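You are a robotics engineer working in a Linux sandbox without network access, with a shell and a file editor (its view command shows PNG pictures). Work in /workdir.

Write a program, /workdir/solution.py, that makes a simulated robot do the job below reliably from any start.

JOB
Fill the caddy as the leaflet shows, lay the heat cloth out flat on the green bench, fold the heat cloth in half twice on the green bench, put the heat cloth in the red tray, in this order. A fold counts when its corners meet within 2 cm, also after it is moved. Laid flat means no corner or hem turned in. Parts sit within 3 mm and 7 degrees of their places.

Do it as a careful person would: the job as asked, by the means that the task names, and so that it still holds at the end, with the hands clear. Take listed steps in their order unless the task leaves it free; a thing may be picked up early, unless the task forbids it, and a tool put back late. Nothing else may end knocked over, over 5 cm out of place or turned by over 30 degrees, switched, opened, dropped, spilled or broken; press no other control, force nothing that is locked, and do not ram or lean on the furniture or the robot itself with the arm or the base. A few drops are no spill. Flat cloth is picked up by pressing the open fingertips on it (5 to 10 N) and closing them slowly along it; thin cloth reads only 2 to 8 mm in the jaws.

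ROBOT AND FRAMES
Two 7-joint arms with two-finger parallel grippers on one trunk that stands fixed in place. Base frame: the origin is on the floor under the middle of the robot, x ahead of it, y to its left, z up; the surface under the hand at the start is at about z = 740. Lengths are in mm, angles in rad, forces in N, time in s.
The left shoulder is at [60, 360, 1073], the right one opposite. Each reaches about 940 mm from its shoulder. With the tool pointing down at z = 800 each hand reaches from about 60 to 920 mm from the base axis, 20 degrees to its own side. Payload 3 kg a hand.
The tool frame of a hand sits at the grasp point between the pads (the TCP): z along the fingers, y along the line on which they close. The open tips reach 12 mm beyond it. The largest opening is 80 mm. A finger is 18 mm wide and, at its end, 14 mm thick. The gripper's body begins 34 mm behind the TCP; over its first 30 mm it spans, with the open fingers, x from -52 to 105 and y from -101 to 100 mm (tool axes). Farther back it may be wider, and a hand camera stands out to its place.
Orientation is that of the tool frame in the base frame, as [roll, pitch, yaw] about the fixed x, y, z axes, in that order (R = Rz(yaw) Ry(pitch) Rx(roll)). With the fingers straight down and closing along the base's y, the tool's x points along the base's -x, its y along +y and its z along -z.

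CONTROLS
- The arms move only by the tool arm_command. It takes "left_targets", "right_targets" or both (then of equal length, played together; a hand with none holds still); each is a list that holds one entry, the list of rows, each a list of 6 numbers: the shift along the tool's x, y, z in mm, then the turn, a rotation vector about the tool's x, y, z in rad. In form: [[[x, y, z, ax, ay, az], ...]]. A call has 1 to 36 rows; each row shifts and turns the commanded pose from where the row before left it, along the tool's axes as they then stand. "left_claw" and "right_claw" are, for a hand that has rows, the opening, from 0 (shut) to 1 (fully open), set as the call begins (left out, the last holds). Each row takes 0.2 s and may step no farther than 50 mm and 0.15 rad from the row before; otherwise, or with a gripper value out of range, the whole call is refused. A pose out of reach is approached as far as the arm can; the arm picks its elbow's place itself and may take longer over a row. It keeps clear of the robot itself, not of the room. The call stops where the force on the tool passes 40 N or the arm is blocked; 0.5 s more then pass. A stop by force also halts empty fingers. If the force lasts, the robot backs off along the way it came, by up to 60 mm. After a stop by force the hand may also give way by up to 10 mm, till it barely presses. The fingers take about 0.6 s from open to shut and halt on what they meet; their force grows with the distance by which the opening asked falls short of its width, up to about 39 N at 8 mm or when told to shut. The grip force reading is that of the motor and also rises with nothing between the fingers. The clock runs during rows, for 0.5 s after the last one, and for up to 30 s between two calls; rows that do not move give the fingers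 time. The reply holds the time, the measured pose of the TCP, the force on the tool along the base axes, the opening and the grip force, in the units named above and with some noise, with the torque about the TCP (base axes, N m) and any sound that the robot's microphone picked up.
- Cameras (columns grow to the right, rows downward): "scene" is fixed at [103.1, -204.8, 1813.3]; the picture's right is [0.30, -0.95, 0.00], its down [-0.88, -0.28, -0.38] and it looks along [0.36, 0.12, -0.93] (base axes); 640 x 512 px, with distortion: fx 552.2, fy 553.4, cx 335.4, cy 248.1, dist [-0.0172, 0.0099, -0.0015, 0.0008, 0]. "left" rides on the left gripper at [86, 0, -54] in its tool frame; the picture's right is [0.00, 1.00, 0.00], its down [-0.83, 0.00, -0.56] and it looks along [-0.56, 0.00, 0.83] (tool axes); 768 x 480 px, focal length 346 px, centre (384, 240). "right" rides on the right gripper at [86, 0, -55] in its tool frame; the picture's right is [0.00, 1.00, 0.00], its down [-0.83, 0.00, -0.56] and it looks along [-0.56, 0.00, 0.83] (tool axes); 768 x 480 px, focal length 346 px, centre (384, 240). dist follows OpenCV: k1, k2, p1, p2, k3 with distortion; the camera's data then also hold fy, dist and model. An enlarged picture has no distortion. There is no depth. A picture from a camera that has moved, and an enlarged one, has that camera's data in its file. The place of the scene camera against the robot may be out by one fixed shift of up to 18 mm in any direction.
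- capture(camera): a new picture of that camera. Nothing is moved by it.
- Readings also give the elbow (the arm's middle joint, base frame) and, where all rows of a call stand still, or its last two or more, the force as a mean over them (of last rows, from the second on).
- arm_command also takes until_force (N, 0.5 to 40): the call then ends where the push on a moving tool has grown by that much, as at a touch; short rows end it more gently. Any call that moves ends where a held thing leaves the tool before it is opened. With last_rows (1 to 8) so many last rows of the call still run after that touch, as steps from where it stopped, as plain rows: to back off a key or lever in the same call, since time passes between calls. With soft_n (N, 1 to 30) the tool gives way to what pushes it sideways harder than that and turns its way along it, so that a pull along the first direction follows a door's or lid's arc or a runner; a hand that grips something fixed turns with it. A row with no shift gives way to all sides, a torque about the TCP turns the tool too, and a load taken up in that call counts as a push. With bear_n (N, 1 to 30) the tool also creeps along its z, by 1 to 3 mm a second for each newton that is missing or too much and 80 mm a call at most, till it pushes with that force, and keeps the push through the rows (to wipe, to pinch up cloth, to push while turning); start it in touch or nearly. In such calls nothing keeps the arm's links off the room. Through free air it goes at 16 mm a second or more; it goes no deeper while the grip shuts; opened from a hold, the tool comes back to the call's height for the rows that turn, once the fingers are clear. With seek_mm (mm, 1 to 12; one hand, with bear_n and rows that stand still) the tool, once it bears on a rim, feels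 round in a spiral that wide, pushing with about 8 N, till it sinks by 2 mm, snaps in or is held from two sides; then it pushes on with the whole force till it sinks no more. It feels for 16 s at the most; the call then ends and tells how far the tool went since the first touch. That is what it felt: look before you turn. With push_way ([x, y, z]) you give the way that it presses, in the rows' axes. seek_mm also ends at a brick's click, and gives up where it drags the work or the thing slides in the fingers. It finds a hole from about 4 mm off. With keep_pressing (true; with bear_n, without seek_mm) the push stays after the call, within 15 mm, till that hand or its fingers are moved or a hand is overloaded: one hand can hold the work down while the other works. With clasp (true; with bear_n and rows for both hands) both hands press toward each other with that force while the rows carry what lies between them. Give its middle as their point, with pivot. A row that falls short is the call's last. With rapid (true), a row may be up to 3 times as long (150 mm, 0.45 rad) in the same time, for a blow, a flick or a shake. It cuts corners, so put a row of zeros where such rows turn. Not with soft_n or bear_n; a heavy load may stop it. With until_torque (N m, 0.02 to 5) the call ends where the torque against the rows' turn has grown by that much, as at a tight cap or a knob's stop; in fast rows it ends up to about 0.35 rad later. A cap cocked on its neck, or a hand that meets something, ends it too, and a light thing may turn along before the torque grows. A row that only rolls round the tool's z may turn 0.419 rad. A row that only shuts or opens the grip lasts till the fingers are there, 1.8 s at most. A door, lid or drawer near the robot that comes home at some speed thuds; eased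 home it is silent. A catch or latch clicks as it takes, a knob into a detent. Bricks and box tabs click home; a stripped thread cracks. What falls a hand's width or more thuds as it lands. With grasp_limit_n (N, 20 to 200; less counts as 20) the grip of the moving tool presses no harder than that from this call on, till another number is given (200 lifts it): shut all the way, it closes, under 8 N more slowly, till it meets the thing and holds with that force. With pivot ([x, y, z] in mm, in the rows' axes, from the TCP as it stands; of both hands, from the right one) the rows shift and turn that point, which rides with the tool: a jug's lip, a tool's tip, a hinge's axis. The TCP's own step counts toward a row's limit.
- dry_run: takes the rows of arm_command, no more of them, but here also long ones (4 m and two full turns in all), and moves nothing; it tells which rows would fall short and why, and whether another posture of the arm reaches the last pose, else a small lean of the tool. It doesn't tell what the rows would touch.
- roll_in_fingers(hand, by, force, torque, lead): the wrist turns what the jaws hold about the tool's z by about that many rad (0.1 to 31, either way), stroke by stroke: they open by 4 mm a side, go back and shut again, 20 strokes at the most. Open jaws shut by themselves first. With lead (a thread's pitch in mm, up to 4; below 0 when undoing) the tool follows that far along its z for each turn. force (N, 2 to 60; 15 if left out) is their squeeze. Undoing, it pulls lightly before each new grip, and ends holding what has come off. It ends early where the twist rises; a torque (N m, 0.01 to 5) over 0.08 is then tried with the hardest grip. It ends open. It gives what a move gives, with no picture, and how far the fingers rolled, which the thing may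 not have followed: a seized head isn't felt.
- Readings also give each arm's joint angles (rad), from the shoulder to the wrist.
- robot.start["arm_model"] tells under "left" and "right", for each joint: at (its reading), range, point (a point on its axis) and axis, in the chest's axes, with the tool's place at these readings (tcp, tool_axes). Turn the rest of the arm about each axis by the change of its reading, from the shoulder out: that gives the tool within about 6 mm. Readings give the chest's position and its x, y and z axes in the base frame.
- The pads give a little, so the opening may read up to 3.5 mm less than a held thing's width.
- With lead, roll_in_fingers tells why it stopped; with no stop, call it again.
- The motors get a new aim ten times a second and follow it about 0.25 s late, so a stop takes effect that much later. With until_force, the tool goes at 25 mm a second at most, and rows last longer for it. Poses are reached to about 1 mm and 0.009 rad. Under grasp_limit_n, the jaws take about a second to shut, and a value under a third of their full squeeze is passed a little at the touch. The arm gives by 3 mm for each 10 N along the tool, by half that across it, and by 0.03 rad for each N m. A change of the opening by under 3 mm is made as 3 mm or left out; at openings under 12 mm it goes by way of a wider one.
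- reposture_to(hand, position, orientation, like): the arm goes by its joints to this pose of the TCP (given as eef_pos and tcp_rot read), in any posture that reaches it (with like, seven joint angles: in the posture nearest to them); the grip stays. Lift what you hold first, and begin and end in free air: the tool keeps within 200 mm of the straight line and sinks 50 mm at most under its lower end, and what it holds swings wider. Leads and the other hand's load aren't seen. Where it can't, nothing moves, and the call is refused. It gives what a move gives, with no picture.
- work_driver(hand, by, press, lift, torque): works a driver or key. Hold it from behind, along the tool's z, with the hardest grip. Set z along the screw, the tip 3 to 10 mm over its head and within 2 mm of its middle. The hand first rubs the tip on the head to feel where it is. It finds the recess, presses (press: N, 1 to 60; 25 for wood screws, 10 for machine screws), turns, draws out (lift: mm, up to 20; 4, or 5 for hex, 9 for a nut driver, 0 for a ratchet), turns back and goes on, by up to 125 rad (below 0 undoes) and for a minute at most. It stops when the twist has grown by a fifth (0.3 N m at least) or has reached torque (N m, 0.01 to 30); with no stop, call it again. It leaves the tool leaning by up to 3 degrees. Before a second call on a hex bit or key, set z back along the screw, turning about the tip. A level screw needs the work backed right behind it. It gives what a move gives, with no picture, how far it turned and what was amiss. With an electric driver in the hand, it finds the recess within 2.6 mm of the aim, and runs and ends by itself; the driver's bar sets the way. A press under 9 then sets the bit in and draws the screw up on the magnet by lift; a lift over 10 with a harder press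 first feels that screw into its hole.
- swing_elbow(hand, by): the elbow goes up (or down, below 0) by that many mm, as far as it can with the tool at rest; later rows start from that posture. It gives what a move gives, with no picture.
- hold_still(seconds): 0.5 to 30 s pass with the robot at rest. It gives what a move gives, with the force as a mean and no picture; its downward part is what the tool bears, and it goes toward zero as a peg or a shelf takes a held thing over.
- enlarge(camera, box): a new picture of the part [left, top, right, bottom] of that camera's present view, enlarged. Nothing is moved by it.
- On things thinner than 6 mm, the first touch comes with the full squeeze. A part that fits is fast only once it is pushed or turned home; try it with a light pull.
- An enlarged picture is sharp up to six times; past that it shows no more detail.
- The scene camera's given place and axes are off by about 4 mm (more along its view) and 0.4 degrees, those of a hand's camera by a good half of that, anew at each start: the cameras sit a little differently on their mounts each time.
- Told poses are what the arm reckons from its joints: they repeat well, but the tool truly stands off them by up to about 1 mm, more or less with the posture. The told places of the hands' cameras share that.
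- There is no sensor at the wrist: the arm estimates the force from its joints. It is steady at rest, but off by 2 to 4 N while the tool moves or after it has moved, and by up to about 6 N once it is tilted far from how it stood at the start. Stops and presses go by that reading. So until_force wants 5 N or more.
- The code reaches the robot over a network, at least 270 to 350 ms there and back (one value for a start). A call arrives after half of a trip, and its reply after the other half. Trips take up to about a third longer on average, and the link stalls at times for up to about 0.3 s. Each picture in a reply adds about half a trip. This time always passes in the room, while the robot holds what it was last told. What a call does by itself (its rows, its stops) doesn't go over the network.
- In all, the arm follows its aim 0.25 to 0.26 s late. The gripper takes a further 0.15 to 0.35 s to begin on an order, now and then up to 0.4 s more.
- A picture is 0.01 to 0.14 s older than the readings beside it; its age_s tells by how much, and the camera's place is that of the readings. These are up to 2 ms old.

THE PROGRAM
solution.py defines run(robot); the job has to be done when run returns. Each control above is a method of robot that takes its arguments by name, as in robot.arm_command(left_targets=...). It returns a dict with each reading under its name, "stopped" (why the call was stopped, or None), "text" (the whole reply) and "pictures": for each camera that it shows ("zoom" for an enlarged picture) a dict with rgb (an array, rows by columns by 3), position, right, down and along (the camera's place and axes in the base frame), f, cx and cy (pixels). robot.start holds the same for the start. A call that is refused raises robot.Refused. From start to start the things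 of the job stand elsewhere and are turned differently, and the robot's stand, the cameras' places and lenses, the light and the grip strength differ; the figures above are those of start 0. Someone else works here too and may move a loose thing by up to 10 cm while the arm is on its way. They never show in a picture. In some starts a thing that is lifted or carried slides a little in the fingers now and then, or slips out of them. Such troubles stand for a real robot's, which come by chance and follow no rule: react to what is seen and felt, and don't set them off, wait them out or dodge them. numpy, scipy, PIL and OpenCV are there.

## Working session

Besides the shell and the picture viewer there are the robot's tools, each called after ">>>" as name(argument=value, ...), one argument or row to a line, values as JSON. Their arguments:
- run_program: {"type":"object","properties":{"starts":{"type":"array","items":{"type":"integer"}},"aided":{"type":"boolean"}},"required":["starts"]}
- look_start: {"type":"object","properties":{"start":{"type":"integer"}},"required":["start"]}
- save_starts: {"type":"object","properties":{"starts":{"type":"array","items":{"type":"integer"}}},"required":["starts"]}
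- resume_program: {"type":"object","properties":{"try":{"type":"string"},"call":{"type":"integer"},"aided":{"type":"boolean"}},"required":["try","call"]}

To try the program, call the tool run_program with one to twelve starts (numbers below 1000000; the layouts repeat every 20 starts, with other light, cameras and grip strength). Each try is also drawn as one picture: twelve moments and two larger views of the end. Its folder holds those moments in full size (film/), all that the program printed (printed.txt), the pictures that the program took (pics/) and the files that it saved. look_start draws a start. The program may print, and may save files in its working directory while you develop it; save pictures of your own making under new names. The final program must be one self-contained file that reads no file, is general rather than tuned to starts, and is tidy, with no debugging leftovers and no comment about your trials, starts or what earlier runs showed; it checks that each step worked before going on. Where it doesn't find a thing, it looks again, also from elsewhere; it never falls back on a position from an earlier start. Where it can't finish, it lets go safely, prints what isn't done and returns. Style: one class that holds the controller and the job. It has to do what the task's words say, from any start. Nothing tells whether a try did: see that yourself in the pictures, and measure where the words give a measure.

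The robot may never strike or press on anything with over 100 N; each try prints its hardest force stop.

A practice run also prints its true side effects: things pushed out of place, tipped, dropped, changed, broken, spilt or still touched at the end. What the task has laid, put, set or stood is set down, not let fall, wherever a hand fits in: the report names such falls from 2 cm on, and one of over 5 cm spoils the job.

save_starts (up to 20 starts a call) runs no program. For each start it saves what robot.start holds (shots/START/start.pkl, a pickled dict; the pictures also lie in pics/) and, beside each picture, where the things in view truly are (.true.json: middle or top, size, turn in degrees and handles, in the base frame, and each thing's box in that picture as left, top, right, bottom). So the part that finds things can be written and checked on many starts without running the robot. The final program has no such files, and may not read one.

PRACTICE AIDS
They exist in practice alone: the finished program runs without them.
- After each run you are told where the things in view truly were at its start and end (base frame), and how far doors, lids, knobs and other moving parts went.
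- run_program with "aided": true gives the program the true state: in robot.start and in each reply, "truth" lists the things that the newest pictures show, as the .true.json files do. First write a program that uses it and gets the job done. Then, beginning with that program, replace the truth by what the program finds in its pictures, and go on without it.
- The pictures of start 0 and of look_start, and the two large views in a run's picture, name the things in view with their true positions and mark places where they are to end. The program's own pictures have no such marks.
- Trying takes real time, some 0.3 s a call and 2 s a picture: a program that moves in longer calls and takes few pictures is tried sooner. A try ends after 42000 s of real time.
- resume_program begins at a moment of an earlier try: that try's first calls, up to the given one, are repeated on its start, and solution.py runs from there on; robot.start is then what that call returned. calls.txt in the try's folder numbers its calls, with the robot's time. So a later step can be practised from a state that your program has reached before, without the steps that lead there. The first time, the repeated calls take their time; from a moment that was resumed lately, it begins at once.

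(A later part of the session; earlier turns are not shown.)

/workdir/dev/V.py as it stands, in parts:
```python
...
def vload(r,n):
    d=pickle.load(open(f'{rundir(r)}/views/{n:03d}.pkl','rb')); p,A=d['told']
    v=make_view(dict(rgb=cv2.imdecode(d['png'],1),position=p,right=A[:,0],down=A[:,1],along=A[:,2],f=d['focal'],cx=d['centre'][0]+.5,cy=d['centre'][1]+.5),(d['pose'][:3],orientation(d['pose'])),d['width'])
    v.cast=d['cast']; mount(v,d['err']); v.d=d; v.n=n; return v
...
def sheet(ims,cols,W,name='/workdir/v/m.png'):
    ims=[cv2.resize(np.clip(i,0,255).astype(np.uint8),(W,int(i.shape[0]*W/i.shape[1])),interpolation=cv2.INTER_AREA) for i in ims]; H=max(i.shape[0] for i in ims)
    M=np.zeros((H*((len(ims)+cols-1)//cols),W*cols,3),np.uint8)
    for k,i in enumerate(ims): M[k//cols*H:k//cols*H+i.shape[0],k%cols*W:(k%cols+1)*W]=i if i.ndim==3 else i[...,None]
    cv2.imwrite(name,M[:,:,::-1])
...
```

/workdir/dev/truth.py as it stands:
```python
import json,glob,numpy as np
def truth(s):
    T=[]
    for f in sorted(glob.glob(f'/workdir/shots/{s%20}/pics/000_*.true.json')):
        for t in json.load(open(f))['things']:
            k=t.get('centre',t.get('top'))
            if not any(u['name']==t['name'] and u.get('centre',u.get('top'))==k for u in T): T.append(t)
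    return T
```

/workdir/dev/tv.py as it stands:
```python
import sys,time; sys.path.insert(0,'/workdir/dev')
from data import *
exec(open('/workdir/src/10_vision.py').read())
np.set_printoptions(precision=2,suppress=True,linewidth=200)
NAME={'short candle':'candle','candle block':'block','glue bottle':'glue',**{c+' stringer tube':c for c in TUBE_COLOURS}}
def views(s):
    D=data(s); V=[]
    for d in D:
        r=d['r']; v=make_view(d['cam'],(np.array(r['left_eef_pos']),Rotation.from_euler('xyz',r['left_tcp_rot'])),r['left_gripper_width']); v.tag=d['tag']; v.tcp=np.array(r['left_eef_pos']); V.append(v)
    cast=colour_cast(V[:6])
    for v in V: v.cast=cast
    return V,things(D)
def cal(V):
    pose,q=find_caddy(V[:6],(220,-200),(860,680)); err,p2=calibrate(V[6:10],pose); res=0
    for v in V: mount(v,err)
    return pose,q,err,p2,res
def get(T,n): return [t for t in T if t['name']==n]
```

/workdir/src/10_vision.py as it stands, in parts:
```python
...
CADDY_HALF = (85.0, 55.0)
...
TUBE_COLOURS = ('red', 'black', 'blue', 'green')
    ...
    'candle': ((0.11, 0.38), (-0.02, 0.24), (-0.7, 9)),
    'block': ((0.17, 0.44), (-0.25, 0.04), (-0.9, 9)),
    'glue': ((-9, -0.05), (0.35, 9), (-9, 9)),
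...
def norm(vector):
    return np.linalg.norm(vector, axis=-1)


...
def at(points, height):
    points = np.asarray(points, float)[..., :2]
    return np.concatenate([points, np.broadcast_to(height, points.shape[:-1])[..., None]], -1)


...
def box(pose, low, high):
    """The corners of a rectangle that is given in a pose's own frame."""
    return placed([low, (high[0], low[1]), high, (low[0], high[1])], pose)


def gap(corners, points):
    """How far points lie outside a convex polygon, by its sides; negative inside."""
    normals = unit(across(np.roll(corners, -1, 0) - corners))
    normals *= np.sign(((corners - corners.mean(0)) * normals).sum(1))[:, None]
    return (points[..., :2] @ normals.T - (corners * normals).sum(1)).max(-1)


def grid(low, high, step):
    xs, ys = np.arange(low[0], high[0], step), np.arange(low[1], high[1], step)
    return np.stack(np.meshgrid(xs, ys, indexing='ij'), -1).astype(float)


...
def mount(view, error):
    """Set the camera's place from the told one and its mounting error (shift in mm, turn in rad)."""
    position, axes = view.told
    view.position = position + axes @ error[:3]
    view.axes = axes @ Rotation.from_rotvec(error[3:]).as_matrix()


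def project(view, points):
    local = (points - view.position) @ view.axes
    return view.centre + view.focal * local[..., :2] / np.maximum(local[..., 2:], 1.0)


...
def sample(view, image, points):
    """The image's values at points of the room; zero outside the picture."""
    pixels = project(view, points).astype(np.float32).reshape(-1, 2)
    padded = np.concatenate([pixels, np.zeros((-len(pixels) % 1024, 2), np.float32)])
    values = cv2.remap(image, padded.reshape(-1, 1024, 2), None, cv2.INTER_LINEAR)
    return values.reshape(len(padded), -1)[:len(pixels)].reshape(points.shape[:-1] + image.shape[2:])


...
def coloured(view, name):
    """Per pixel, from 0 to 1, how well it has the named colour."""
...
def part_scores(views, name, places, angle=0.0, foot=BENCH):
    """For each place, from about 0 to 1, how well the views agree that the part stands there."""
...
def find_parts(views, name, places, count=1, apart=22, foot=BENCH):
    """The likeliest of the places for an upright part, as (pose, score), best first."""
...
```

>>> run_program(
  starts=[1,2,3,4,5,6,7,8,9,11,12,13],
)

```text
start 1: the program ran to its end; ended at 262 s after 141 calls; force stops 0; side effects: none; picture: runs/031_start1/film.png
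truly, at the start (base frame, mm): wooden caddy middle [623.0, 441.0, 757.0], turned 170.0 degrees; green stringer tube middle [615.0, 309.0, 797.0], turned -89.0 degrees; red stringer tube middle [674.0, 297.0, 797.0], turned -68.0 degrees; blue stringer tube middle [591.0, 164.0, 797.0], turned -65.0 degrees; black stringer tube middle [718.0, 58.0, 797.0], turned -79.0 degrees; short candle middle [504.0, 272.0, 779.0], turned -123.0 degrees; short candle middle [383.0, 342.0, 779.0], turned -121.0 degrees; candle block middle [603.0, 235.0, 765.0], turned 101.0 degrees; glue bottle middle [425.0, 175.0, 784.0], turned -49.0 degrees; heat cloth middle [546.0, -107.0, 760.0], its own corners [[539.0, -5.0, 741.0], [491.0, -136.0, 753.0], [505.0, -260.0, 762.0], [667.0, -60.0, 741.0]], 37% lying open; green bench top [670.0, -57.0, 740.0], turned 90.0 degrees; kit tray top [540.0, -435.0, 744.0], turned -90.0 degrees; red tray middle [540.0, -435.0, 755.0], turned -90.0 degrees; leaflet middle [867.0, 214.0, 873.0], turned -89.0 degrees
truly, at the end (base frame, mm): wooden caddy middle [622.0, 442.0, 757.0], turned 169.0 degrees; green stringer tube middle [554.0, 427.0, 805.0], turned -90.0 degrees; red stringer tube middle [678.0, 403.0, 805.0], turned -68.0 degrees; blue stringer tube middle [596.0, 419.0, 805.0], turned -65.0 degrees; black stringer tube middle [637.0, 411.0, 805.0], turned -80.0 degrees; short candle middle [646.0, 466.0, 787.0], turned -126.0 degrees; short candle middle [686.0, 457.0, 787.0], turned -121.0 degrees; candle block middle [608.0, 473.0, 773.0], turned 79.0 degrees; glue bottle middle [567.0, 480.0, 792.0], turned -51.0 degrees; heat cloth middle [546.0, -107.0, 760.0], its own corners [[539.0, -5.0, 741.0], [491.0, -136.0, 753.0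], [505.0, -260.0, 762.0], [667.0, -60.0, 741.0]], 37% lying open; green bench top [670.0, -57.0, 740.0], turned 90.0 degrees; kit tray top [540.0, -435.0, 744.0], turned -90.0 degrees; leaflet middle [867.0, 214.0, 873.0], turned -89.0 degrees; red tray middle [540.0, -435.0, 755.0], turned -90.0 degrees; zigzag stringer middle [760.0, 790.0, 758.0], turned -90.0 degrees

start 2: the program ran to its end; ended at 264 s after 145 calls; force stops 0; side effects: none; picture: runs/031_start2/film.png
truly, at the start (base frame, mm): wooden caddy middle [596.0, 367.0, 757.0], turned 86.0 degrees; green stringer tube middle [702.0, 461.0, 797.0], turned -86.0 degrees; red stringer tube middle [698.0, 403.0, 797.0], turned -86.0 degrees; blue stringer tube middle [702.0, 346.0, 797.0], turned -56.0 degrees; black stringer tube middle [728.0, 124.0, 797.0], turned -104.0 degrees; short candle middle [531.0, 549.0, 779.0], turned -94.0 degrees; short candle middle [591.0, 499.0, 779.0], turned -55.0 degrees; candle block middle [506.0, 127.0, 765.0], turned -53.0 degrees; glue bottle middle [572.0, 576.0, 784.0], turned -99.0 degrees; heat cloth middle [589.0, 22.0, 760.0], its own corners [[553.0, 127.0, 747.0], [508.0, 3.0, 746.0], [546.0, -110.0, 741.0], [729.0, 63.0, 741.0]], 34% lying open; green bench top [720.0, 43.0, 740.0], turned 90.0 degrees; kit tray top [590.0, -335.0, 744.0], turned -90.0 degrees; red tray middle [590.0, -335.0, 755.0], turned -90.0 degrees
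truly, at the end (base frame, mm): wooden caddy middle [595.0, 369.0, 757.0], turned 85.0 degrees; green stringer tube middle [571.0, 434.0, 805.0], turned -86.0 degrees; red stringer tube middle [561.0, 309.0, 805.0], turned -85.0 degrees; blue stringer tube middle [568.0, 393.0, 805.0], turned -55.0 degrees; black stringer tube middle [565.0, 349.0, 805.0], turned -102.0 degrees; short candle middle [618.0, 307.0, 787.0], turned -90.0 degrees; short candle middle [622.0, 347.0, 787.0], turned -88.0 degrees; candle block middle [624.0, 386.0, 773.0], turned -96.0 degrees; glue bottle middle [627.0, 427.0, 792.0], turned -99.0 degrees; heat cloth middle [589.0, 22.0, 760.0], its own corners [[552.0, 127.0, 747.0], [508.0, 3.0, 746.0], [546.0, -110.0, 741.0], [729.0, 63.0, 741.0]], 34% lying open; green bench top [720.0, 43.0, 740.0], turned 90.0 degrees; kit tray top [590.0, -335.0, 744.0], turned -90.0 degrees; leaflet middle [875.0, 409.0, 873.0], turned -97.0 degrees; red tray middle [590.0, -335.0, 755.0], turned -90.0 degrees

start 3: the program ran to its end; ended at 358 s after 197 calls; force stops 0; side effects: none; picture: runs/031_start3/film.png
truly, at the start (base frame, mm): wooden caddy middle [455.0, 296.0, 757.0], turned -107.0 degrees; green stringer tube middle [437.0, 440.0, 797.0], turned -109.0 degrees; red stringer tube middle [579.0, 364.0, 797.0], turned -104.0 degrees; blue stringer tube middle [564.0, 216.0, 797.0], turned -107.0 degrees; black stringer tube middle [669.0, 171.0, 797.0], turned -62.0 degrees; short candle middle [345.0, 414.0, 779.0], turned -54.0 degrees; short candle middle [426.0, 501.0, 779.0], turned -60.0 degrees; candle block middle [261.0, 315.0, 765.0], turned -32.0 degrees; glue bottle middle [310.0,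 159.0, 784.0], turned 168.0 degrees; heat cloth middle [496.0, 13.0, 762.0], its own corners [[455.0, 98.0, 749.0], [431.0, -33.0, 743.0], [518.0, -133.0, 741.0], [519.0, 81.0, 741.0]], 29% lying open; green bench top [570.0, 43.0, 740.0], turned 90.0 degrees; kit tray top [440.0, -335.0, 744.0], turned -90.0 degrees; leaflet middle [713.0, 423.0, 873.0], turned -91.0 degrees; red tray middle [440.0, -335.0, 755.0], turned -90.0 degrees
truly, at the end (base frame, mm): wooden caddy middle [455.0, 299.0, 757.0], turned -107.0 degrees; green stringer tube middle [464.0, 230.0, 805.0], turned -111.0 degrees; red stringer tube middle [501.0, 350.0, 805.0], turned -110.0 degrees; blue stringer tube middle [476.0, 270.0, 805.0], turned -109.0 degrees; black stringer tube middle [487.0, 310.0, 805.0], turned -65.0 degrees; short candle middle [446.0, 364.0, 787.0], turned 23.0 degrees; short candle middle [433.0, 325.0, 787.0], turned -65.0 degrees; candle block middle [422.0, 290.0, 773.0], turned -17.0 degrees; glue bottle middle [412.0, 249.0, 792.0], turned 151.0 degrees; heat cloth middle [496.0, 13.0, 762.0], its own corners [[455.0, 98.0, 749.0], [431.0, -33.0, 743.0], [518.0, -133.0, 741.0], [519.0, 81.0, 741.0]], 29% lying open; green bench top [570.0, 43.0, 740.0], turned 90.0 degrees; kit tray top [440.0, -335.0, 744.0], turned -90.0 degrees; leaflet middle [713.0, 423.0, 873.0], turned -91.0 degrees; red tray middle [440.0, -335.0, 755.0], turned -90.0 degrees

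start 4: the program ran to its end; ended at 340 s after 193 calls; force stops 0; side effects: kit post on the floor; picture: runs/031_start4/film.png
truly, at the start (base frame, mm): wooden caddy middle [451.0, 182.0, 757.0], turned 85.0 degrees; green stringer tube middle [710.0, 236.0, 797.0], turned -69.0 degrees; red stringer tube middle [616.0, 190.0, 797.0], turned -118.0 degrees; blue stringer tube middle [639.0, 237.0, 797.0], turned -107.0 degrees; black stringer tube middle [556.0, 89.0, 797.0], turned -58.0 degrees; short candle middle [382.0, 335.0, 779.0], turned -106.0 degrees; short candle middle [522.0, 311.0, 779.0], turned -74.0 degrees; candle block middle [358.0, 236.0, 765.0], turned 84.0 degrees; glue bottle middle [470.0, 465.0, 784.0], turned 47.0 degrees; heat cloth middle [550.0, -50.0, 760.0], its own corners [[518.0, 44.0, 748.0], [477.0, -81.0, 742.0], [569.0, -206.0, 741.0], [650.0, 25.0, 741.0]], 32% lying open; green bench top [670.0, -57.0, 740.0], turned 90.0 degrees; kit tray top [540.0, -435.0, 744.0], turned -90.0 degrees; leaflet middle [847.0, 226.0, 873.0], turned -92.0 degrees; red tray middle [540.0, -435.0, 755.0], turned -90.0 degrees
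truly, at the end (base frame, mm): wooden caddy middle [451.0, 183.0, 757.0], turned 85.0 degrees; green stringer tube middle [428.0, 248.0, 805.0], turned -70.0 degrees; red stringer tube middle [418.0, 121.0, 805.0], turned -117.0 degrees; blue stringer tube middle [424.0, 206.0, 805.0], turned -106.0 degrees; black stringer tube middle [421.0, 164.0, 805.0], turned -58.0 degrees; short candle middle [478.0, 161.0, 787.0], turned -139.0 degrees; short candle middle [474.0, 121.0, 787.0], turned -73.0 degrees; candle block middle [-293.0, 75.0, 13.0], turned 23.0 degrees; glue bottle middle [470.0, 465.0, 784.0], turned 47.0 degrees; heat cloth middle [550.0, -50.0, 760.0], its own corners [[518.0, 44.0, 748.0], [477.0, -81.0, 742.0], [569.0, -206.0, 741.0], [650.0, 25.0, 741.0]], 32% lying open; green bench top [670.0, -57.0, 740.0], turned 90.0 degrees; kit tray top [540.0, -435.0, 744.0], turned -90.0 degrees; red tray middle [540.0, -435.0, 755.0], turned -90.0 degrees; leaflet middle [847.0, 226.0, 873.0], turned -92.0 degrees
UNFINISHED the block part could not be put in the caddy

start 5: the program ran to its end; ended at 276 s after 143 calls; force stops 0; side effects: none; picture: runs/031_start5/film.png
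truly, at the start (base frame, mm): wooden caddy middle [531.0, 165.0, 757.0], turned 81.0 degrees; green stringer tube middle [609.0, 420.0, 797.0], turned -71.0 degrees; red stringer tube middle [620.0, 305.0, 797.0], turned -116.0 degrees; blue stringer tube middle [691.0, 158.0, 797.0], turned -70.0 degrees; black stringer tube middle [665.0, 112.0, 797.0], turned -74.0 degrees; short candle middle [464.0, 464.0, 779.0], turned -91.0 degrees; short candle middle [431.0, 255.0, 779.0], turned -122.0 degrees; candle block middle [650.0, 478.0, 765.0], turned 20.0 degrees; glue bottle middle [556.0, 418.0, 784.0], turned -143.0 degrees; heat cloth middle [563.0, -28.0, 759.0], its own corners [[559.0, 71.0, 750.0], [470.0, -29.0, 741.0], [527.0, -171.0, 741.0], [660.0, -26.0, 741.0]], 38% lying open; green bench top [670.0, -7.0, 740.0], turned 90.0 degrees; kit tray top [540.0, -385.0, 744.0], turned -90.0 degrees; leaflet middle [833.0, 195.0, 873.0], turned -88.0 degrees; red tray middle [540.0, -385.0, 755.0], turned -90.0 degrees
truly, at the end (base frame, mm): wooden caddy middle [529.0, 164.0, 757.0], turned 80.0 degrees; green stringer tube middle [512.0, 231.0, 805.0], turned -72.0 degrees; red stringer tube middle [489.0, 106.0, 805.0], turned -117.0 degrees; blue stringer tube middle [504.0, 190.0, 805.0], turned -71.0 degrees; black stringer tube middle [496.0, 149.0, 805.0], turned -75.0 degrees; short candle middle [545.0, 99.0, 787.0], turned -92.0 degrees; short candle middle [553.0, 140.0, 787.0], turned 147.0 degrees; candle block middle [559.0, 177.0, 773.0], turned -10.0 degrees; glue bottle middle [566.0, 219.0, 792.0], turned -144.0 degrees; heat cloth middle [563.0, -28.0, 759.0], its own corners [[559.0, 71.0, 750.0], [470.0, -29.0, 741.0],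 [527.0, -171.0, 741.0], [660.0, -26.0, 741.0]], 38% lying open; green bench top [670.0, -7.0, 740.0], turned 90.0 degrees; kit tray top [540.0, -385.0, 744.0], turned -90.0 degrees; leaflet middle [833.0, 195.0, 873.0], turned -88.0 degrees; red tray middle [540.0, -385.0, 755.0], turned -90.0 degrees

start 6: the program ran to its end; ended at 479 s after 225 calls; force stops 1, the hardest at 144 N; side effects: none; picture: runs/031_start6/film.png
truly, at the start (base frame, mm): wooden caddy middle [446.0, 227.0, 757.0], turned -84.0 degrees; green stringer tube middle [590.0, 392.0, 797.0], turned -123.0 degrees; red stringer tube middle [572.0, 202.0, 797.0], turned -84.0 degrees; blue stringer tube middle [609.0, 295.0, 797.0], turned -84.0 degrees; black stringer tube middle [630.0, 222.0, 797.0], turned -128.0 degrees; short candle middle [398.0, 441.0, 779.0], turned -66.0 degrees; short candle middle [311.0, 361.0, 779.0], turned -79.0 degrees; candle block middle [589.0, 520.0, 765.0], turned -144.0 degrees; glue bottle middle [323.0, 151.0, 784.0], turned 113.0 degrees; heat cloth middle [581.0, -35.0, 758.0], its own corners [[565.0, 28.0, 741.0], [535.0, -104.0, 752.0], [598.0, -187.0, 741.0], [690.0, 72.0, 741.0]], 37% lying open; green bench top [620.0, -7.0, 740.0], turned 90.0 degrees; leaflet middle [806.0, 272.0, 873.0], turned -97.0 degrees; red tray middle [490.0, -385.0, 755.0], turned -90.0 degrees
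truly, at the end (base frame, mm): wooden caddy middle [451.0, 229.0, 757.0], turned -84.0 degrees; green stringer tube middle [486.0, 169.0, 805.0], turned -122.0 degrees; red stringer tube middle [473.0, 295.0, 805.0], turned -84.0 degrees; blue stringer tube middle [481.0, 211.0, 805.0], turned -83.0 degrees; black stringer tube middle [477.0, 254.0, 805.0], turned -129.0 degrees; short candle middle [421.0, 247.0, 787.0], turned -112.0 degrees; short candle middle [417.0, 285.0, 787.0], turned 32.0 degrees; candle block middle [631.0, 138.0, 753.0], turned -176.0 degrees; glue bottle middle [323.0, 151.0, 784.0], turned 113.0 degrees; heat cloth middle [581.0, -35.0, 758.0], its own corners [[565.0, 28.0, 741.0], [535.0, -104.0, 752.0], [598.0, -187.0, 741.0], [690.0, 72.0, 741.0]], 37% lying open; green bench top [620.0, -7.0, 740.0], turned 90.0 degrees; kit tray top [490.0, -385.0, 744.0], turned -90.0 degrees; red tray middle [490.0, -385.0, 755.0], turned -90.0 degrees; leaflet middle [806.0, 272.0, 873.0], turned -97.0 degrees
UNFINISHED the block part could not be put in the caddy

start 7: the program ran to its end; ended at 279 s after 143 calls; force stops 1, the hardest at 40 N; side effects: none; picture: runs/031_start7/film.png
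truly, at the start (base frame, mm): wooden caddy middle [425.0, 160.0, 757.0], turned -64.0 degrees; green stringer tube middle [485.0, 374.0, 797.0], turned -63.0 degrees; red stringer tube middle [594.0, 285.0, 797.0], turned -114.0 degrees; blue stringer tube middle [574.0, 229.0, 797.0], turned -60.0 degrees; black stringer tube middle [554.0, 113.0, 797.0], turned -92.0 degrees; short candle middle [424.0, 359.0, 779.0], turned -79.0 degrees; short candle middle [279.0, 314.0, 779.0], turned -125.0 degrees; candle block middle [618.0, 75.0, 765.0], turned 82.0 degrees; glue bottle middle [508.0, 303.0, 784.0], turned 15.0 degrees; heat cloth middle [498.0, -114.0, 763.0], its own corners [[503.0, -34.0, 741.0], [423.0, -134.0, 741.0], [492.0, -257.0, 741.0], [569.0, -38.0, 741.0]], 26% lying open; green bench top [570.0, -57.0, 740.0], turned 90.0 degrees; kit tray top [440.0, -435.0, 744.0], turned -90.0 degrees; leaflet middle [774.0, 292.0, 873.0], turned -85.0 degrees; red tray middle [440.0, -435.0, 755.0], turned -90.0 degrees
truly, at the end (base frame, mm): wooden caddy middle [427.0, 161.0, 757.0], turned -65.0 degrees; green stringer tube middle [479.0, 115.0, 805.0], turned -63.0 degrees; red stringer tube middle [426.0, 231.0, 805.0], turned -113.0 degrees; blue stringer tube middle [462.0, 153.0, 805.0], turned -61.0 degrees; black stringer tube middle [444.0, 192.0, 805.0], turned -93.0 degrees; short candle middle [392.0, 167.0, 787.0], turned -118.0 degrees; short candle middle [376.0, 203.0, 787.0], turned 140.0 degrees; candle block middle [409.0, 133.0, 773.0], turned 115.0 degrees; glue bottle middle [427.0, 94.0, 792.0], turned 15.0 degrees; heat cloth middle [498.0, -114.0, 763.0], its own corners [[503.0, -34.0, 741.0], [423.0, -134.0, 741.0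], [492.0, -257.0, 741.0], [569.0, -38.0, 741.0]], 26% lying open; kit tray top [440.0, -435.0, 744.0], turned -90.0 degrees; red tray middle [440.0, -435.0, 755.0], turned -90.0 degrees; leaflet middle [774.0, 292.0, 873.0], turned -85.0 degrees

start 8: the program ran to its end; ended at 333 s after 167 calls; force stops 0; side effects: none; picture: runs/031_start8/film.png
truly, at the start (base frame, mm): wooden caddy middle [492.0, 326.0, 757.0], turned -89.0 degrees; green stringer tube middle [668.0, 486.0, 797.0], turned -87.0 degrees; red stringer tube middle [720.0, 428.0, 797.0], turned -87.0 degrees; blue stringer tube middle [665.0, 399.0, 797.0], turned -61.0 degrees; black stringer tube middle [650.0, 316.0, 797.0], turned -108.0 degrees; short candle middle [440.0, 580.0, 779.0], turned -115.0 degrees; short candle middle [352.0, 464.0, 779.0], turned -64.0 degrees; candle block middle [693.0, 231.0, 765.0], turned -144.0 degrees; glue bottle middle [551.0, 538.0, 784.0], turned -169.0 degrees; heat cloth middle [561.0, 25.0, 758.0], its own corners [[534.0, 115.0, 741.0], [492.0, -28.0, 741.0], [585.0, -119.0, 741.0], [669.0, 106.0, 741.0]], 33% lying open; green bench top [670.0, 93.0, 740.0], turned 90.0 degrees; kit tray top [540.0, -285.0, 744.0], turned -90.0 degrees; red tray middle [540.0, -285.0, 755.0], turned -90.0 degrees; leaflet middle [862.0, 405.0, 873.0], turned -86.0 degrees
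truly, at the end (base frame, mm): wooden caddy middle [495.0, 332.0, 757.0], turned -90.0 degrees; green stringer tube middle [524.0, 268.0, 805.0], turned -87.0 degrees; red stringer tube middle [524.0, 395.0, 805.0], turned -86.0 degrees; blue stringer tube middle [524.0, 310.0, 805.0], turned -62.0 degrees; black stringer tube middle [523.0, 352.0, 805.0], turned -108.0 degrees; short candle middle [467.0, 392.0, 787.0], turned -113.0 degrees; short candle middle [468.0, 351.0, 787.0], turned -155.0 degrees; candle block middle [467.0, 313.0, 773.0], turned 180.0 degrees; glue bottle middle [467.0, 271.0, 792.0], turned -169.0 degrees; heat cloth middle [561.0, 25.0, 758.0], its own corners [[534.0, 115.0, 741.0], [492.0, -28.0, 741.0], [585.0, -119.0, 741.0], [669.0, 106.0, 741.0]], 33% lying open; green bench top [670.0, 93.0, 740.0], turned 90.0 degrees; kit tray top [540.0, -285.0, 744.0], turned -90.0 degrees; red tray middle [540.0, -285.0, 755.0], turned -90.0 degrees; leaflet middle [862.0, 405.0, 873.0], turned -86.0 degrees

start 9: the program ran to its end; ended at 311 s after 147 calls; force stops 0; side effects: none; picture: runs/031_start9/film.png
truly, at the start (base frame, mm): wooden caddy middle [580.0, 441.0, 757.0], turned 126.0 degrees; green stringer tube middle [741.0, 432.0, 797.0], turned -65.0 degrees; red stringer tube middle [730.0, 391.0, 797.0], turned -91.0 degrees; blue stringer tube middle [643.0, 191.0, 797.0], turned -107.0 degrees; black stringer tube middle [755.0, 119.0, 797.0], turned -72.0 degrees; short candle middle [448.0, 495.0, 779.0], turned -93.0 degrees; short candle middle [440.0, 378.0, 779.0], turned -80.0 degrees; candle block middle [577.0, 227.0, 765.0], turned -7.0 degrees; glue bottle middle [508.0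, 84.0, 784.0], turned -35.0 degrees; heat cloth middle [610.0, 59.0, 759.0], its own corners [[569.0, 108.0, 741.0], [542.0, 26.0, 744.0], [646.0, -66.0, 741.0], [699.0, 174.0, 741.0]], 32% lying open; green bench top [720.0, 43.0, 740.0], turned 90.0 degrees; kit tray top [590.0, -335.0, 744.0], turned -90.0 degrees; red tray middle [590.0, -335.0, 755.0], turned -90.0 degrees; leaflet middle [911.0, 369.0, 873.0], turned -88.0 degrees
truly, at the end (base frame, mm): wooden caddy middle [585.0, 439.0, 757.0], turned 123.0 degrees; green stringer tube middle [526.0, 476.0, 805.0], turned -65.0 degrees; red stringer tube middle [596.0, 370.0, 805.0], turned -94.0 degrees; blue stringer tube middle [549.0, 440.0, 805.0], turned -110.0 degrees; black stringer tube middle [573.0, 405.0, 805.0], turned -70.0 degrees; short candle middle [620.0, 438.0, 787.0], turned -144.0 degrees; short candle middle [641.0, 403.0, 787.0], turned -80.0 degrees; candle block middle [598.0, 470.0, 773.0], turned 34.0 degrees; glue bottle middle [576.0, 505.0, 792.0], turned -35.0 degrees; heat cloth middle [609.0, 59.0, 759.0], its own corners [[566.0, 110.0, 741.0], [542.0, 26.0, 744.0], [646.0, -66.0, 741.0], [699.0, 174.0, 741.0]], 32% lying open; green bench top [720.0, 43.0, 740.0], turned 90.0 degrees; kit tray top [590.0, -335.0, 744.0], turned -90.0 degrees; leaflet middle [911.0, 369.0, 873.0], turned -88.0 degrees; red tray middle [590.0, -335.0, 755.0], turned -90.0 degrees

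start 11: the program ran to its end; ended at 289 s after 145 calls; force stops 1, the hardest at 48 N; side effects: none; picture: runs/031_start11/film.png
truly, at the start (base frame, mm): wooden caddy middle [476.0, 293.0, 757.0], turned -123.0 degrees; green stringer tube middle [583.0, 456.0, 797.0], turned -56.0 degrees; red stringer tube middle [595.0, 357.0, 797.0], turned -89.0 degrees; blue stringer tube middle [632.0, 309.0, 797.0], turned -107.0 degrees; black stringer tube middle [658.0, 125.0, 797.0], turned -72.0 degrees; short candle middle [480.0, 460.0, 779.0], turned -117.0 degrees; short candle middle [384.0, 448.0, 779.0], turned -62.0 degrees; candle block middle [486.0, 511.0, 765.0], turned 169.0 degrees; glue bottle middle [303.0, 305.0, 784.0], turned 95.0 degrees; heat cloth middle [565.0, -33.0, 759.0], its own corners [[544.0, 47.0, 741.0], [512.0, -82.0, 743.0], [588.0, -185.0, 741.0], [664.0, 34.0, 741.0]], 37% lying open; green bench top [620.0, 43.0, 740.0], turned 90.0 degrees; red tray middle [490.0, -335.0, 755.0], turned -90.0 degrees; leaflet middle [787.0, 378.0, 873.0], turned -83.0 degrees
truly, at the end (base frame, mm): wooden caddy middle [480.0, 293.0, 757.0], turned -123.0 degrees; green stringer tube middle [470.0, 224.0, 805.0], turned -53.0 degrees; red stringer tube middle [539.0, 331.0, 805.0], turned -87.0 degrees; blue stringer tube middle [492.0, 259.0, 805.0], turned -104.0 degrees; black stringer tube middle [516.0, 294.0, 805.0], turned -71.0 degrees; short candle middle [467.0, 325.0, 787.0], turned -83.0 degrees; short candle middle [490.0, 358.0, 787.0], turned -67.0 degrees; candle block middle [446.0, 292.0, 773.0], turned 147.0 degrees; glue bottle middle [423.0, 257.0, 792.0], turned -33.0 degrees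; heat cloth middle [565.0, -33.0, 759.0], its own corners [[544.0, 47.0, 741.0], [512.0, -82.0, 743.0], [588.0, -185.0, 741.0], [664.0, 34.0, 741.0]], 37% lying open; green bench top [620.0, 43.0, 740.0], turned 90.0 degrees; kit tray top [490.0, -335.0, 744.0], turned -90.0 degrees; leaflet middle [787.0, 378.0, 873.0], turned -83.0 degrees; red tray middle [490.0, -335.0, 755.0], turned -90.0 degrees

start 12: the program ran to its end; ended at 292 s after 145 calls; force stops 0; side effects: none; picture: runs/031_start12/film.png
truly, at the start (base frame, mm): wooden caddy middle [473.0, 296.0, 757.0], turned -10.0 degrees; green stringer tube middle [582.0, 468.0, 797.0], turned -111.0 degrees; red stringer tube middle [610.0, 372.0, 797.0], turned -72.0 degrees; blue stringer tube middle [611.0, 309.0, 797.0], turned -105.0 degrees; black stringer tube middle [621.0, 246.0, 797.0], turned -100.0 degrees; short candle middle [458.0, 558.0, 779.0], turned -105.0 degrees; short candle middle [402.0, 422.0, 779.0], turned -64.0 degrees; candle block middle [449.0, 185.0, 765.0], turned 178.0 degrees; glue bottle middle [509.0, 158.0, 784.0], turned -104.0 degrees; heat cloth middle [556.0, -5.0, 760.0], its own corners [[575.0, 80.0, 741.0], [473.0, -22.0, 741.0], [504.0, -140.0, 741.0], [664.0, 49.0, 769.0]], 31% lying open; green bench top [620.0, 43.0, 740.0], turned 90.0 degrees; kit tray top [490.0, -335.0, 744.0], turned -90.0 degrees; leaflet middle [751.0, 257.0, 873.0], turned -91.0 degrees; red tray middle [490.0, -335.0, 755.0], turned -90.0 degrees
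truly, at the end (base frame, mm): wooden caddy middle [473.0, 296.0, 757.0], turned -14.0 degrees; green stringer tube middle [542.0, 308.0, 805.0], turned -118.0 degrees; red stringer tube middle [419.0, 339.0, 805.0], turned -74.0 degrees; blue stringer tube middle [501.0, 318.0, 805.0], turned -108.0 degrees; black stringer tube middle [460.0, 329.0, 805.0], turned -104.0 degrees; short candle middle [408.0, 283.0, 787.0], turned -105.0 degrees; short candle middle [448.0, 274.0, 787.0], turned -78.0 degrees; candle block middle [484.0, 263.0, 773.0], turned -14.0 degrees; glue bottle middle [526.0, 255.0, 792.0], turned -108.0 degrees; heat cloth middle [556.0, -5.0, 760.0], its own corners [[575.0, 80.0, 741.0], [473.0, -22.0, 741.0], [504.0, -140.0, 741.0], [664.0, 49.0, 769.0]], 31% lying open; green bench top [620.0, 43.0, 740.0], turned 90.0 degrees; kit tray top [490.0, -335.0, 744.0], turned -90.0 degrees; leaflet middle [751.0, 257.0, 873.0], turned -91.0 degrees; red tray middle [490.0, -335.0, 755.0], turned -90.0 degrees

start 13: the program ran to its end; ended at 343 s after 190 calls; force stops 0; side effects: none; picture: runs/031_start13/film.png
truly, at the start (base frame, mm): wooden caddy middle [434.0, 157.0, 757.0], turned -64.0 degrees; green stringer tube middle [513.0, 323.0, 797.0], turned -61.0 degrees; red stringer tube middle [577.0, 330.0, 797.0], turned -77.0 degrees; blue stringer tube middle [555.0, 253.0, 797.0], turned -76.0 degrees; black stringer tube middle [595.0, 168.0, 797.0], turned -117.0 degrees; short candle middle [292.0, 378.0, 779.0], turned -63.0 degrees; short candle middle [433.0, 373.0, 779.0], turned -110.0 degrees; candle block middle [311.0, 76.0, 765.0], turned -175.0 degrees; glue bottle middle [300.0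, 159.0, 784.0], turned -57.0 degrees; heat cloth middle [472.0, -73.0, 758.0], its own corners [[408.0, 42.0, 742.0], [391.0, -92.0, 744.0], [482.0, -220.0, 741.0], [561.0, 18.0, 741.0]], 36% lying open; green bench top [570.0, -57.0, 740.0], turned 90.0 degrees; kit tray top [440.0, -435.0, 744.0], turned -90.0 degrees; leaflet middle [757.0, 215.0, 873.0], turned -94.0 degrees
truly, at the end (base frame, mm): wooden caddy middle [435.0, 157.0, 757.0], turned -64.0 degrees; green stringer tube middle [487.0, 112.0, 805.0], turned -61.0 degrees; red stringer tube middle [432.0, 225.0, 805.0], turned -76.0 degrees; blue stringer tube middle [470.0, 151.0, 805.0], turned -75.0 degrees; black stringer tube middle [451.0, 187.0, 805.0], turned -117.0 degrees; short candle middle [384.0, 198.0, 787.0], turned -155.0 degrees; short candle middle [402.0, 162.0, 787.0], turned -108.0 degrees; candle block middle [311.0, 76.0, 765.0], turned -175.0 degrees; glue bottle middle [300.0, 159.0, 784.0], turned -57.0 degrees; heat cloth middle [472.0, -73.0, 758.0], its own corners [[408.0, 42.0, 742.0], [391.0, -92.0, 744.0], [482.0, -220.0, 741.0], [561.0, 18.0, 741.0]], 36% lying open; green bench top [570.0, -57.0, 740.0], turned 90.0 degrees; kit tray top [440.0, -435.0, 744.0], turned -90.0 degrees; red tray middle [440.0, -435.0, 755.0], turned -90.0 degrees; leaflet middle [757.0, 215.0, 873.0], turned -94.0 degrees
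UNFINISHED the block part could not be put in the caddy
```

```bash
cd /workdir && for s in 4 6 13; do echo "== $s"; awk '/plan_transfer block/{f=1} f' runs/031_start$s/log.txt | head -16 | cut -c1-330; done; echo; grep -H "move\|reset\|can_follow\|FAILED" runs/031_start{1,2,3,5,7,8,9,11,12}/log.txt | cut -c10-330
```

```text
== 4
[182] plan_transfer block [357.5 237.5  80. ] pick [-10.   0.] place -4 g42 s-4 d16 room [ 8.76 -1.3 ]
[191] fit block [358.07 236.54  83.68] 0.78
[196] pick_part True w26.0
[198] move (['heard: thud, thud', 'stopped in row 4 (left hand): the held thing left the tool; the commanded pose is now the measured one'], [('left', ([355., 237., 925.,  -6.,  -0.,   0.]), ([475., 200., 932.,  -4.,   0.,  -0.]))])
[198] insert_part FAILED
[219] survey 
[219] find_loose [('glue', ([470., 465.,   0.]))]
[243] survey 
[243] find_loose [('glue', ([470., 465.,   0.]))]
[266] survey 
[266] find_loose [('glue', ([470., 465.,   0.]))]
[290] survey 
[290] find_loose [('glue', ([470., 465.,   0.]))]
[315] survey 
[315] find_loose [('glue', ([470., 465.,   0.]))]
[339] survey 
== 6
[221] plan_transfer block [592.5 520.   30. ] pick [ 30. -30.] place 5 g38 s-4 d0 room [112.25  -1.44]
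[231] fit block [590.28 521.    35.46] 0.77
[236] pick_part True w25.9
[241] move (["left hand out of reach, approached as far as the arm can: row 18 (row 18: the arm would meet the robot's body; short by 12.0 mm and 0.0 rad)"], [('left', ([329., 158., 928.,   5., -30.,   0.]), ([300., 196., 927.,   5., -30.,   0.]))])
[241] insert_part FAILED
[244] move (['stopped in row 12 (left hand): the force on the tool passed its limit at 144 N (the readings are from after the stop); the commanded pose is now the measured one'], [('left', ([614., 280., 876.,   6., -30.,  -1.]), ([605., 280., 802.,   5., -30.,   0.]))])
[266] survey 
[266] find_loose [('block', ([630., 158.,   0.])), ('glue', ([325., 150.,   0.]))]
[266] plan_transfer block [630.  157.5   0. ] pick [-180.   30.] place -174 g38 s4 d0 room [10.89 -1.44]
[280] fit block [631.02 160.85   4.39] 0.51
[288] pick_part False w40.0
[312] survey 
[312] find_loose [('block', ([630., 148.,   0.])), ('glue', ([325., 152.,   0.]))]
[312] plan_transfer block [630.  147.5   0. ] pick [-180.   30.] place -174 g38 s4 d0 room [10.93 -1.44]
[328] fit block [636.55 152.32  67.89] 0.46
[331] fit block [631.04 148.9    4.15] 0.41
== 13

start3/log.txt:[56] move (['stopped in row 4 (left hand): the held thing left the tool; the commanded pose is now the measured one'], [('left', ([ 579.,  362.,  955., -140.,   -0.,    0.]), ([ 501.,  347.,  980., -142.,    0.,   -0.]))])
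start3/log.txt:[56] insert_part FAILED
start8/log.txt:[232] move (['left hand out of reach, approached as far as the arm can: row 6 (row 6: joint 7 at its end (1 is at the shoulder); short by 5.0 mm and 0.0 rad)'], [('left', ([464., 309., 905.,   1., -30.,   0.]), ([464., 310., 841.,   1., -30.,   0.]))])
start8/log.txt:[232] insert_part FAILED
start11/log.txt:[231] move (['stopped in row 10 (left hand): the force on the tool passed its limit at 48 N (the readings are from after the stop); the commanded pose is now the measured one'], [('left', ([440., 296., 789., -33., -30.,  -0.]), ([440., 296., 780., -33., -30.,   0.]))])
```

```bash
cd /workdir && for s in 1 2 3 4 5 6 7 8 9 11 12 13; do echo -n "$s: "; grep "depth\|seated" runs/031_start$s/log.txt | awk '{ if ($2=="depth") printf "%s ", $3; else printf "(%s %s) | ", substr($3,1,3), $NF }'; echo; done; grep -h "plan_transfer block" runs/031_start{1,2,3,5,7,8,9,11,12}/log.txt | cut -c20-200; grep -h "caddy" runs/031_start{8,9,12}/log.txt | tr '\n' ' '
```

```text
1: 748.0 (red 0.92) | 748.11 (bla 0.73) | 748.1 (blu 0.95) | 748.1 (gre 1.0) | 772.5 747.3 (can 0.51) | 747.9 (can 0.51) | 750.52 (blo 0.78) | 748.0 (glu 0.38) | 
2: 747.7 (red 0.92) | 773.6 747.6 (bla 0.73) | 747.7 (blu 1.0) | 747.8 (gre 0.96) | 773.2 747.6 (can 0.52) | 773.9 747.9 (can 0.53) | 751.71 (blo 0.66) | 748.21 (glu 0.55) | 
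3: 747.7 (red 0.96) | 747.8 (bla 0.72) | 748.01 (blu 0.86) | 747.71 (gre 0.98) | 748.2 (can 0.48) | 773.9 747.7 (can 0.49) | 739.9 765.0 (blo 0.62) | 747.7 (glu 0.47) | 
4: 748.2 (red 0.98) | 747.8 (bla 0.74) | 748.1 (blu 1.0) | 748.3 (gre 0.94) | 747.81 (can 0.53) | 747.8 (can 0.52) | 
5: 747.9 (red 0.92) | 747.9 (bla 0.73) | 748.1 (blu 1.0) | 773.1 747.6 (gre 0.97) | 747.8 (can 0.52) | 747.7 (can 0.5) | 773.3 750.8 (blo 0.7) | 747.9 (glu 0.49) | 
6: 747.9 (red 1.0) | 747.9 (bla 0.83) | 748.2 (blu 0.76) | 748.1 (gre 1.0) | 772.8 746.2 (can 0.54) | 773.0 746.9 (can 0.58) | 
7: 747.9 (red 1.0) | 748.0 (bla 0.84) | 748.0 (blu 0.69) | 747.8 (gre 1.0) | 773.3 747.7 (can 0.61) | 747.8 (can 0.55) | 773.23 750.01 (blo 0.68) | 747.7 (glu 0.5) | 
8: 747.92 (red 0.81) | 747.8 (bla 0.68) | 748.0 (blu 0.96) | 747.8 (gre 1.0) | 747.71 (can 0.5) | 773.7 747.7 (can 0.52) | 740.0 765.3 (blo 0.64) | 748.0 (glu 0.35) | 
9: 747.9 (red 0.87) | 747.81 (bla 0.73) | 772.6 747.61 (blu 1.0) | 747.7 (gre 0.99) | 748.0 (can 0.5) | 773.6 747.6 (can 0.53) | 772.69 751.88 (blo 0.64) | 772.9 748.0 (glu 0.31) | 
11: 747.6 (red 0.87) | 747.8 (bla 0.85) | 747.81 (blu 0.66) | 748.0 (gre 0.95) | 772.01 746.71 (can 0.53) | 773.2 748.3 (can 0.56) | 751.62 (blo 0.72) | 773.5 747.6 (glu 0.57) | 
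12: 747.9 (red 0.95) | 747.91 (bla 0.73) | 748.1 (blu 0.89) | 772.6 746.9 (gre 0.96) | 747.7 (can 0.52) | 772.5 746.6 (can 0.5) | 772.6 763.4 (blo 0.6) | 748.1 (glu 0.51) | 
13: 748.0 (red 1.0) | 747.8 (bla 0.81) | 747.9 (blu 0.73) | 747.7 (gre 1.0) | 774.0 748.01 (can 0.61) | 773.1 748.11 (can 0.51) | 
 block [602.5 237.5   0. ] pick [-90. -30.] place -101 g38 s-4 d0 room [22.06 -1.44]
 block [502.5 127.5  40. ] pick [40. 30.] place -4 g38 s4 d0 room [46.53 -1.44]
 block [260.  317.5  50. ] NONE
 block [260.  317.5  50. ] pick [-40.  30.] place -17 g38 s0 d0 room [50.9  30.93]
 block [490.   500.   253.22] pick [-16.78 -10.  ] place -17 g42 s0 d16 room [36.3 -1.3]
 block [650. 480.  20.] pick [20. 30.] place -10 g38 s4 d0 room [19.3  -1.44]
 block [617.5  77.5  80. ] pick [-190.   30.] place -154 g38 s4 d0 room [11.35 -1.44]
 block [695.  232.5  40. ] pick [ 40. -30.] place 1 g38 s-4 d0 room [37.66 -1.44]
 block [407.5 160.    0. ] pick [-180.    0.] place -179 g42 s0 d16 room [43.99 -1.3 ]
 block [577.5 225.   80. ] pick [-10.  30.] place 36 g38 s4 d0 room [35.15 -1.44]
 block [485. 510.  80.] pick [-10. -30.] place -33 g38 s-4 d0 room [47.75 -1.44]
 block [450. 185.   0.] pick [90. 10.] place -100 g42 s0 d16 room [11.82 -1.3 ]
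[62] caddy [ 0.25 -0.22  0.03] 1.0 [86] caddy [-0.2   0.09 -0.04] 0.92 [107] caddy [-0.11 -0.05  0.06] 0.84 [129] caddy [-0.05 -0.07 -0.01] 0.77 [153] caddy [-0.05  0.2  -0.01] 0.92 [178] caddy [ 0.34  0.03 -0.01] 0.74 [229] caddy [ 3.62  2.24 -0.63] 0.7 [288] caddy [ 0.93 -0.03  0.15] 0.61 [316] caddy [-0.8   3.59 -0.78] 0.78 [58] caddy [-0.12 -0.25  0.  ] 0.98 [81] caddy [0.2  0.16 0.03] 0.96 [103] caddy [0.08 0.2  0.01] 0.95 [144] caddy [ 1.42 -2.42  0.09] 0.95 [170] caddy [ 0.4  -0.24  0.01] 0.78 [195] caddy [-0.32 -0.31 -0.04] 0.89 [227] caddy [0.93 0.35 0.24] 0.69 [274] caddy [ 3.41 -1.78 -0.95] 0.81 [59] caddy [ 0.03 -0.05 -0.01] 0.97 [80] caddy [ 0.03 -0.03 -0.07] 0.88 [101] caddy [-0.03 -0.12  0.02] 0.85 [122] caddy [0.01 0.16 0.02] 0.77 [163] caddy [ 1.19  0.11 -0.41] 0.88 [185] caddy [-0.11  0.47 -0.01] 0.77 [235] caddy [ 3.42  1.37 -0.54] 0.7 [277] caddy [-3.62 -1.65 -3.31] 0.73 
```

```bash
cd /workdir && head -3 runs/031_start13/log.txt | cut -c1-400; python - <<'E'
exec(open('/workdir/dev/V.py').read().split("if __name__")[0])
ims=[]
for r,c in (('031_start13',(311,76,5)),('031_start3',(261,315,58))):
    V=[vload(r,n) for n in range(1,12)]; c=np.array(c,float)
    for v in V: v.cast=V[10].cast; mount(v,V[10].d['err'])
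    print(find_parts(V[:6],'block',grid(c[:2]-10,c[:2]+10,2.5).reshape(-1,2)))
    for v in V[:3]:
        u=project(v,at(c,770)).astype(int); print(u,part_scores([v],'block',c[None,:2],c[2]),sample(v,v.tints,at(c[None],790))-v.cast)
        if not(40<u[0]<728 and 40<u[1]<440): continue
        sl=np.s_[u[1]-40:u[1]+40,u[0]-40:u[0]+40]
        ims+=[cv2.resize(v.rgb[sl],(320,320)),cv2.resize(coloured(v,'block')[sl]*255,(320,320))]
sheet(ims,6,260)
E
```

```text
[24] survey 
[40] calibrate_camera (['red', 'black', 'blue', 'green'], ([-0.98, -0.19,  0.23, -0.  , -0.  , -0.  ]), ([435.87, 155.76, 296.  ]))
[40] find_loose [('red', ([578., 330.,   0.])), ('black', ([598., 168.,   0.])), ('blue', ([555., 252.,   0.])), ('green', ([515., 322.,   0.])), ('candle', ([292., 378.,   0.])), ('candle', ([432., 375.,   0.])), ('glue', ([302., 158.,   0.]))]
[(array([308.5,  76. ,   0. ]), 0.3019506658478806)]
[456 133] [0.14] [[0.24 0.05 0.45]]
[254 133] [0.22] [[0.24 0.04 0.56]]
[ 52 132] [0.32] [[0.22 0.05 0.58]]
[(array([258.5, 317.5,  50. ]), 0.350122088931731)]
[637  98] [0.35] [[0.27 0.01 0.34]]
[433  96] [0.21] [[0.26 0.02 0.45]]
[230  95] [0.81] [[0.26 0.02 0.48]]
```

View /workdir/v/m.png

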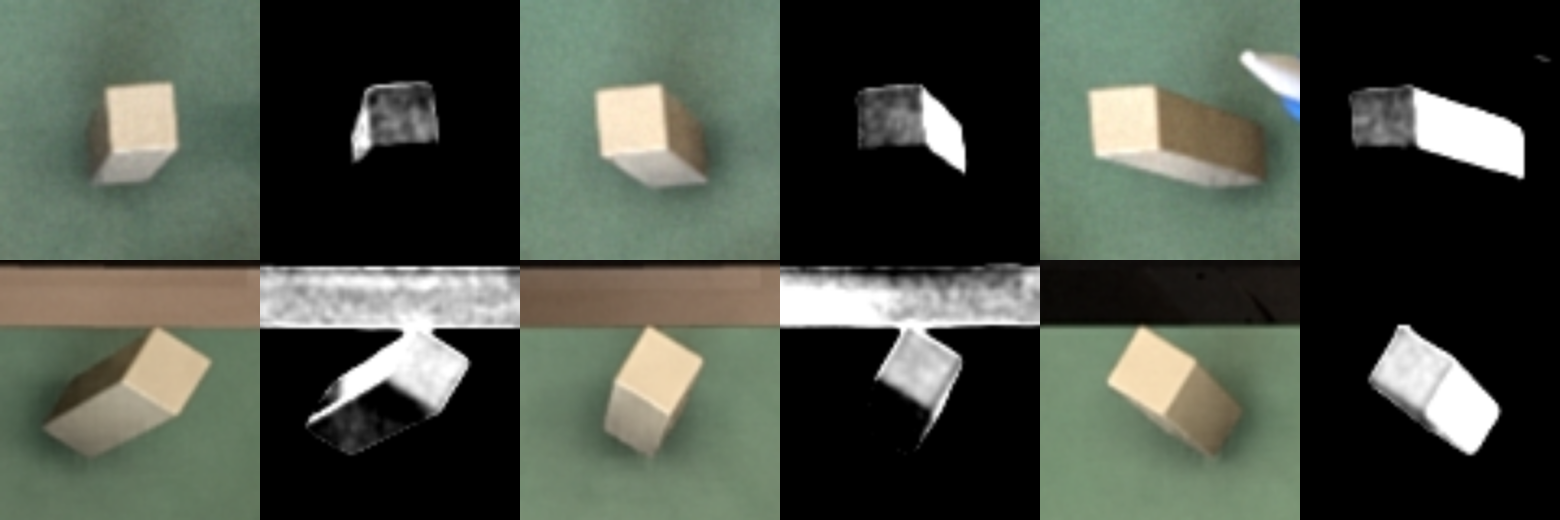

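```bash
cd /workdir && sed -i "s/'block': ((0.17, 0.44), (-0.25, 0.04), (-0.9, 9))/'block': ((0.15, 0.46), (-0.28, 0.17), (-0.9, 9))/" src/10_vision.py && cat > dev/tsurvey.py <<'E'
exec(open('/workdir/dev/V.py').read().split("if __name__")[0])
from truth import truth
NAME={'short candle':'candle','candle block':'block','glue bottle':'glue',**{c+' stringer tube':c for c in TUBE_COLOURS}}
for r in sorted(glob.glob('/workdir/runs/'+sys.argv[1]+'*')):
    r=os.path.basename(r); T=truth(int(r.split('start')[1])); V=[vload(r,n) for n in range(1,12)]; K=V[10].d['known']
    for v in V: v.cast=V[10].cast; mount(v,V[10].d['err'])
    cells = grid((200, -400), (900, 720), 2.5).reshape(-1, 2)
    cells = cells[(gap(K['bench'], cells) < 0) & (gap(box(K['leaflet'], (0, -210), (193, 210)), cells) > 8)& (gap(box(K['caddy'], np.negative(CADDY_HALF), CADDY_HALF), cells) > 8)]
    out=[]
    for full,n in NAME.items():
        if len(sys.argv)>2 and n not in sys.argv[2:]: continue
        ts=[t for t in T if t['name']==full]
        if not ts: continue
        F=find_parts(V[:6],n,cells,len(ts)+1); e=max(min(norm(p[:2]-t['centre'][:2]) for p,_ in F[:-1]) for t in ts)
        out.append(f"{n[:5]}{'' if e<7 else f'!!!{e:.0f}'} {F[-2][1]:.2f}/{F[-1][1]:.2f}"+(f'{F[-1][0][:2].astype(int)}' if F[-2][1]-F[-1][1]<.2 else ''))
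    print(r,*out)
E
python dev/tsurvey.py 031 block candle black & python dev/tparts.py 2>&1 | grep -o "^[0-9]* \|block[^g]*" | tr '\n' ' '; wait
```

```text
031_start1 candl 0.73/0.24 block 0.83/0.23 black 0.65/0.31
031_start11 candl 0.69/0.29 block 0.66/0.28 black 0.72/0.37
031_start12 candl 0.94/0.34 block 0.85/0.26 black 0.84/0.42
031_start13 candl 0.83/0.45 block 0.83/0.26 black 0.80/0.45
031_start2 candl 0.77/0.36 block 0.69/0.32 black 0.64/0.35
031_start3 candl 0.55/0.27 block 0.61/0.26 black 0.79/0.43
031_start4 candl 0.75/0.25 block 0.64/0.24 black 0.70/0.28
031_start5 candl 0.88/0.35 block 0.83/0.25 black 0.69/0.31
031_start6 candl 0.68/0.23 block 0.87/0.24 black 0.80/0.32
031_start7 candl 0.82/0.42 block 0.87/0.27 black 0.70/0.42
031_start8 candl 0.63/0.32 block 0.84/0.26 black 0.80/0.32
031_start9 candl 0.79/0.17 block 0.94/0.24 black 0.64/0.33
0  block 0.89/0.26  1  block 0.83/0.23  2  block 0.67/0.31  3  block 0.63/0.26  24  block 0.80/0.25  25  block 0.81/0.23  27  block 0.87/0.24  29  block 0.94/0.25  30  block 0.80/0.37  32  block 0.81/0.26  34  block 0.77/0.29  37  block 0.78/0.25  39  block 0.93/0.28  block mean [-0.09  0.34  0.1   0.74  0.15  0.9  -0.08 -0.09  0.85]                  
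```

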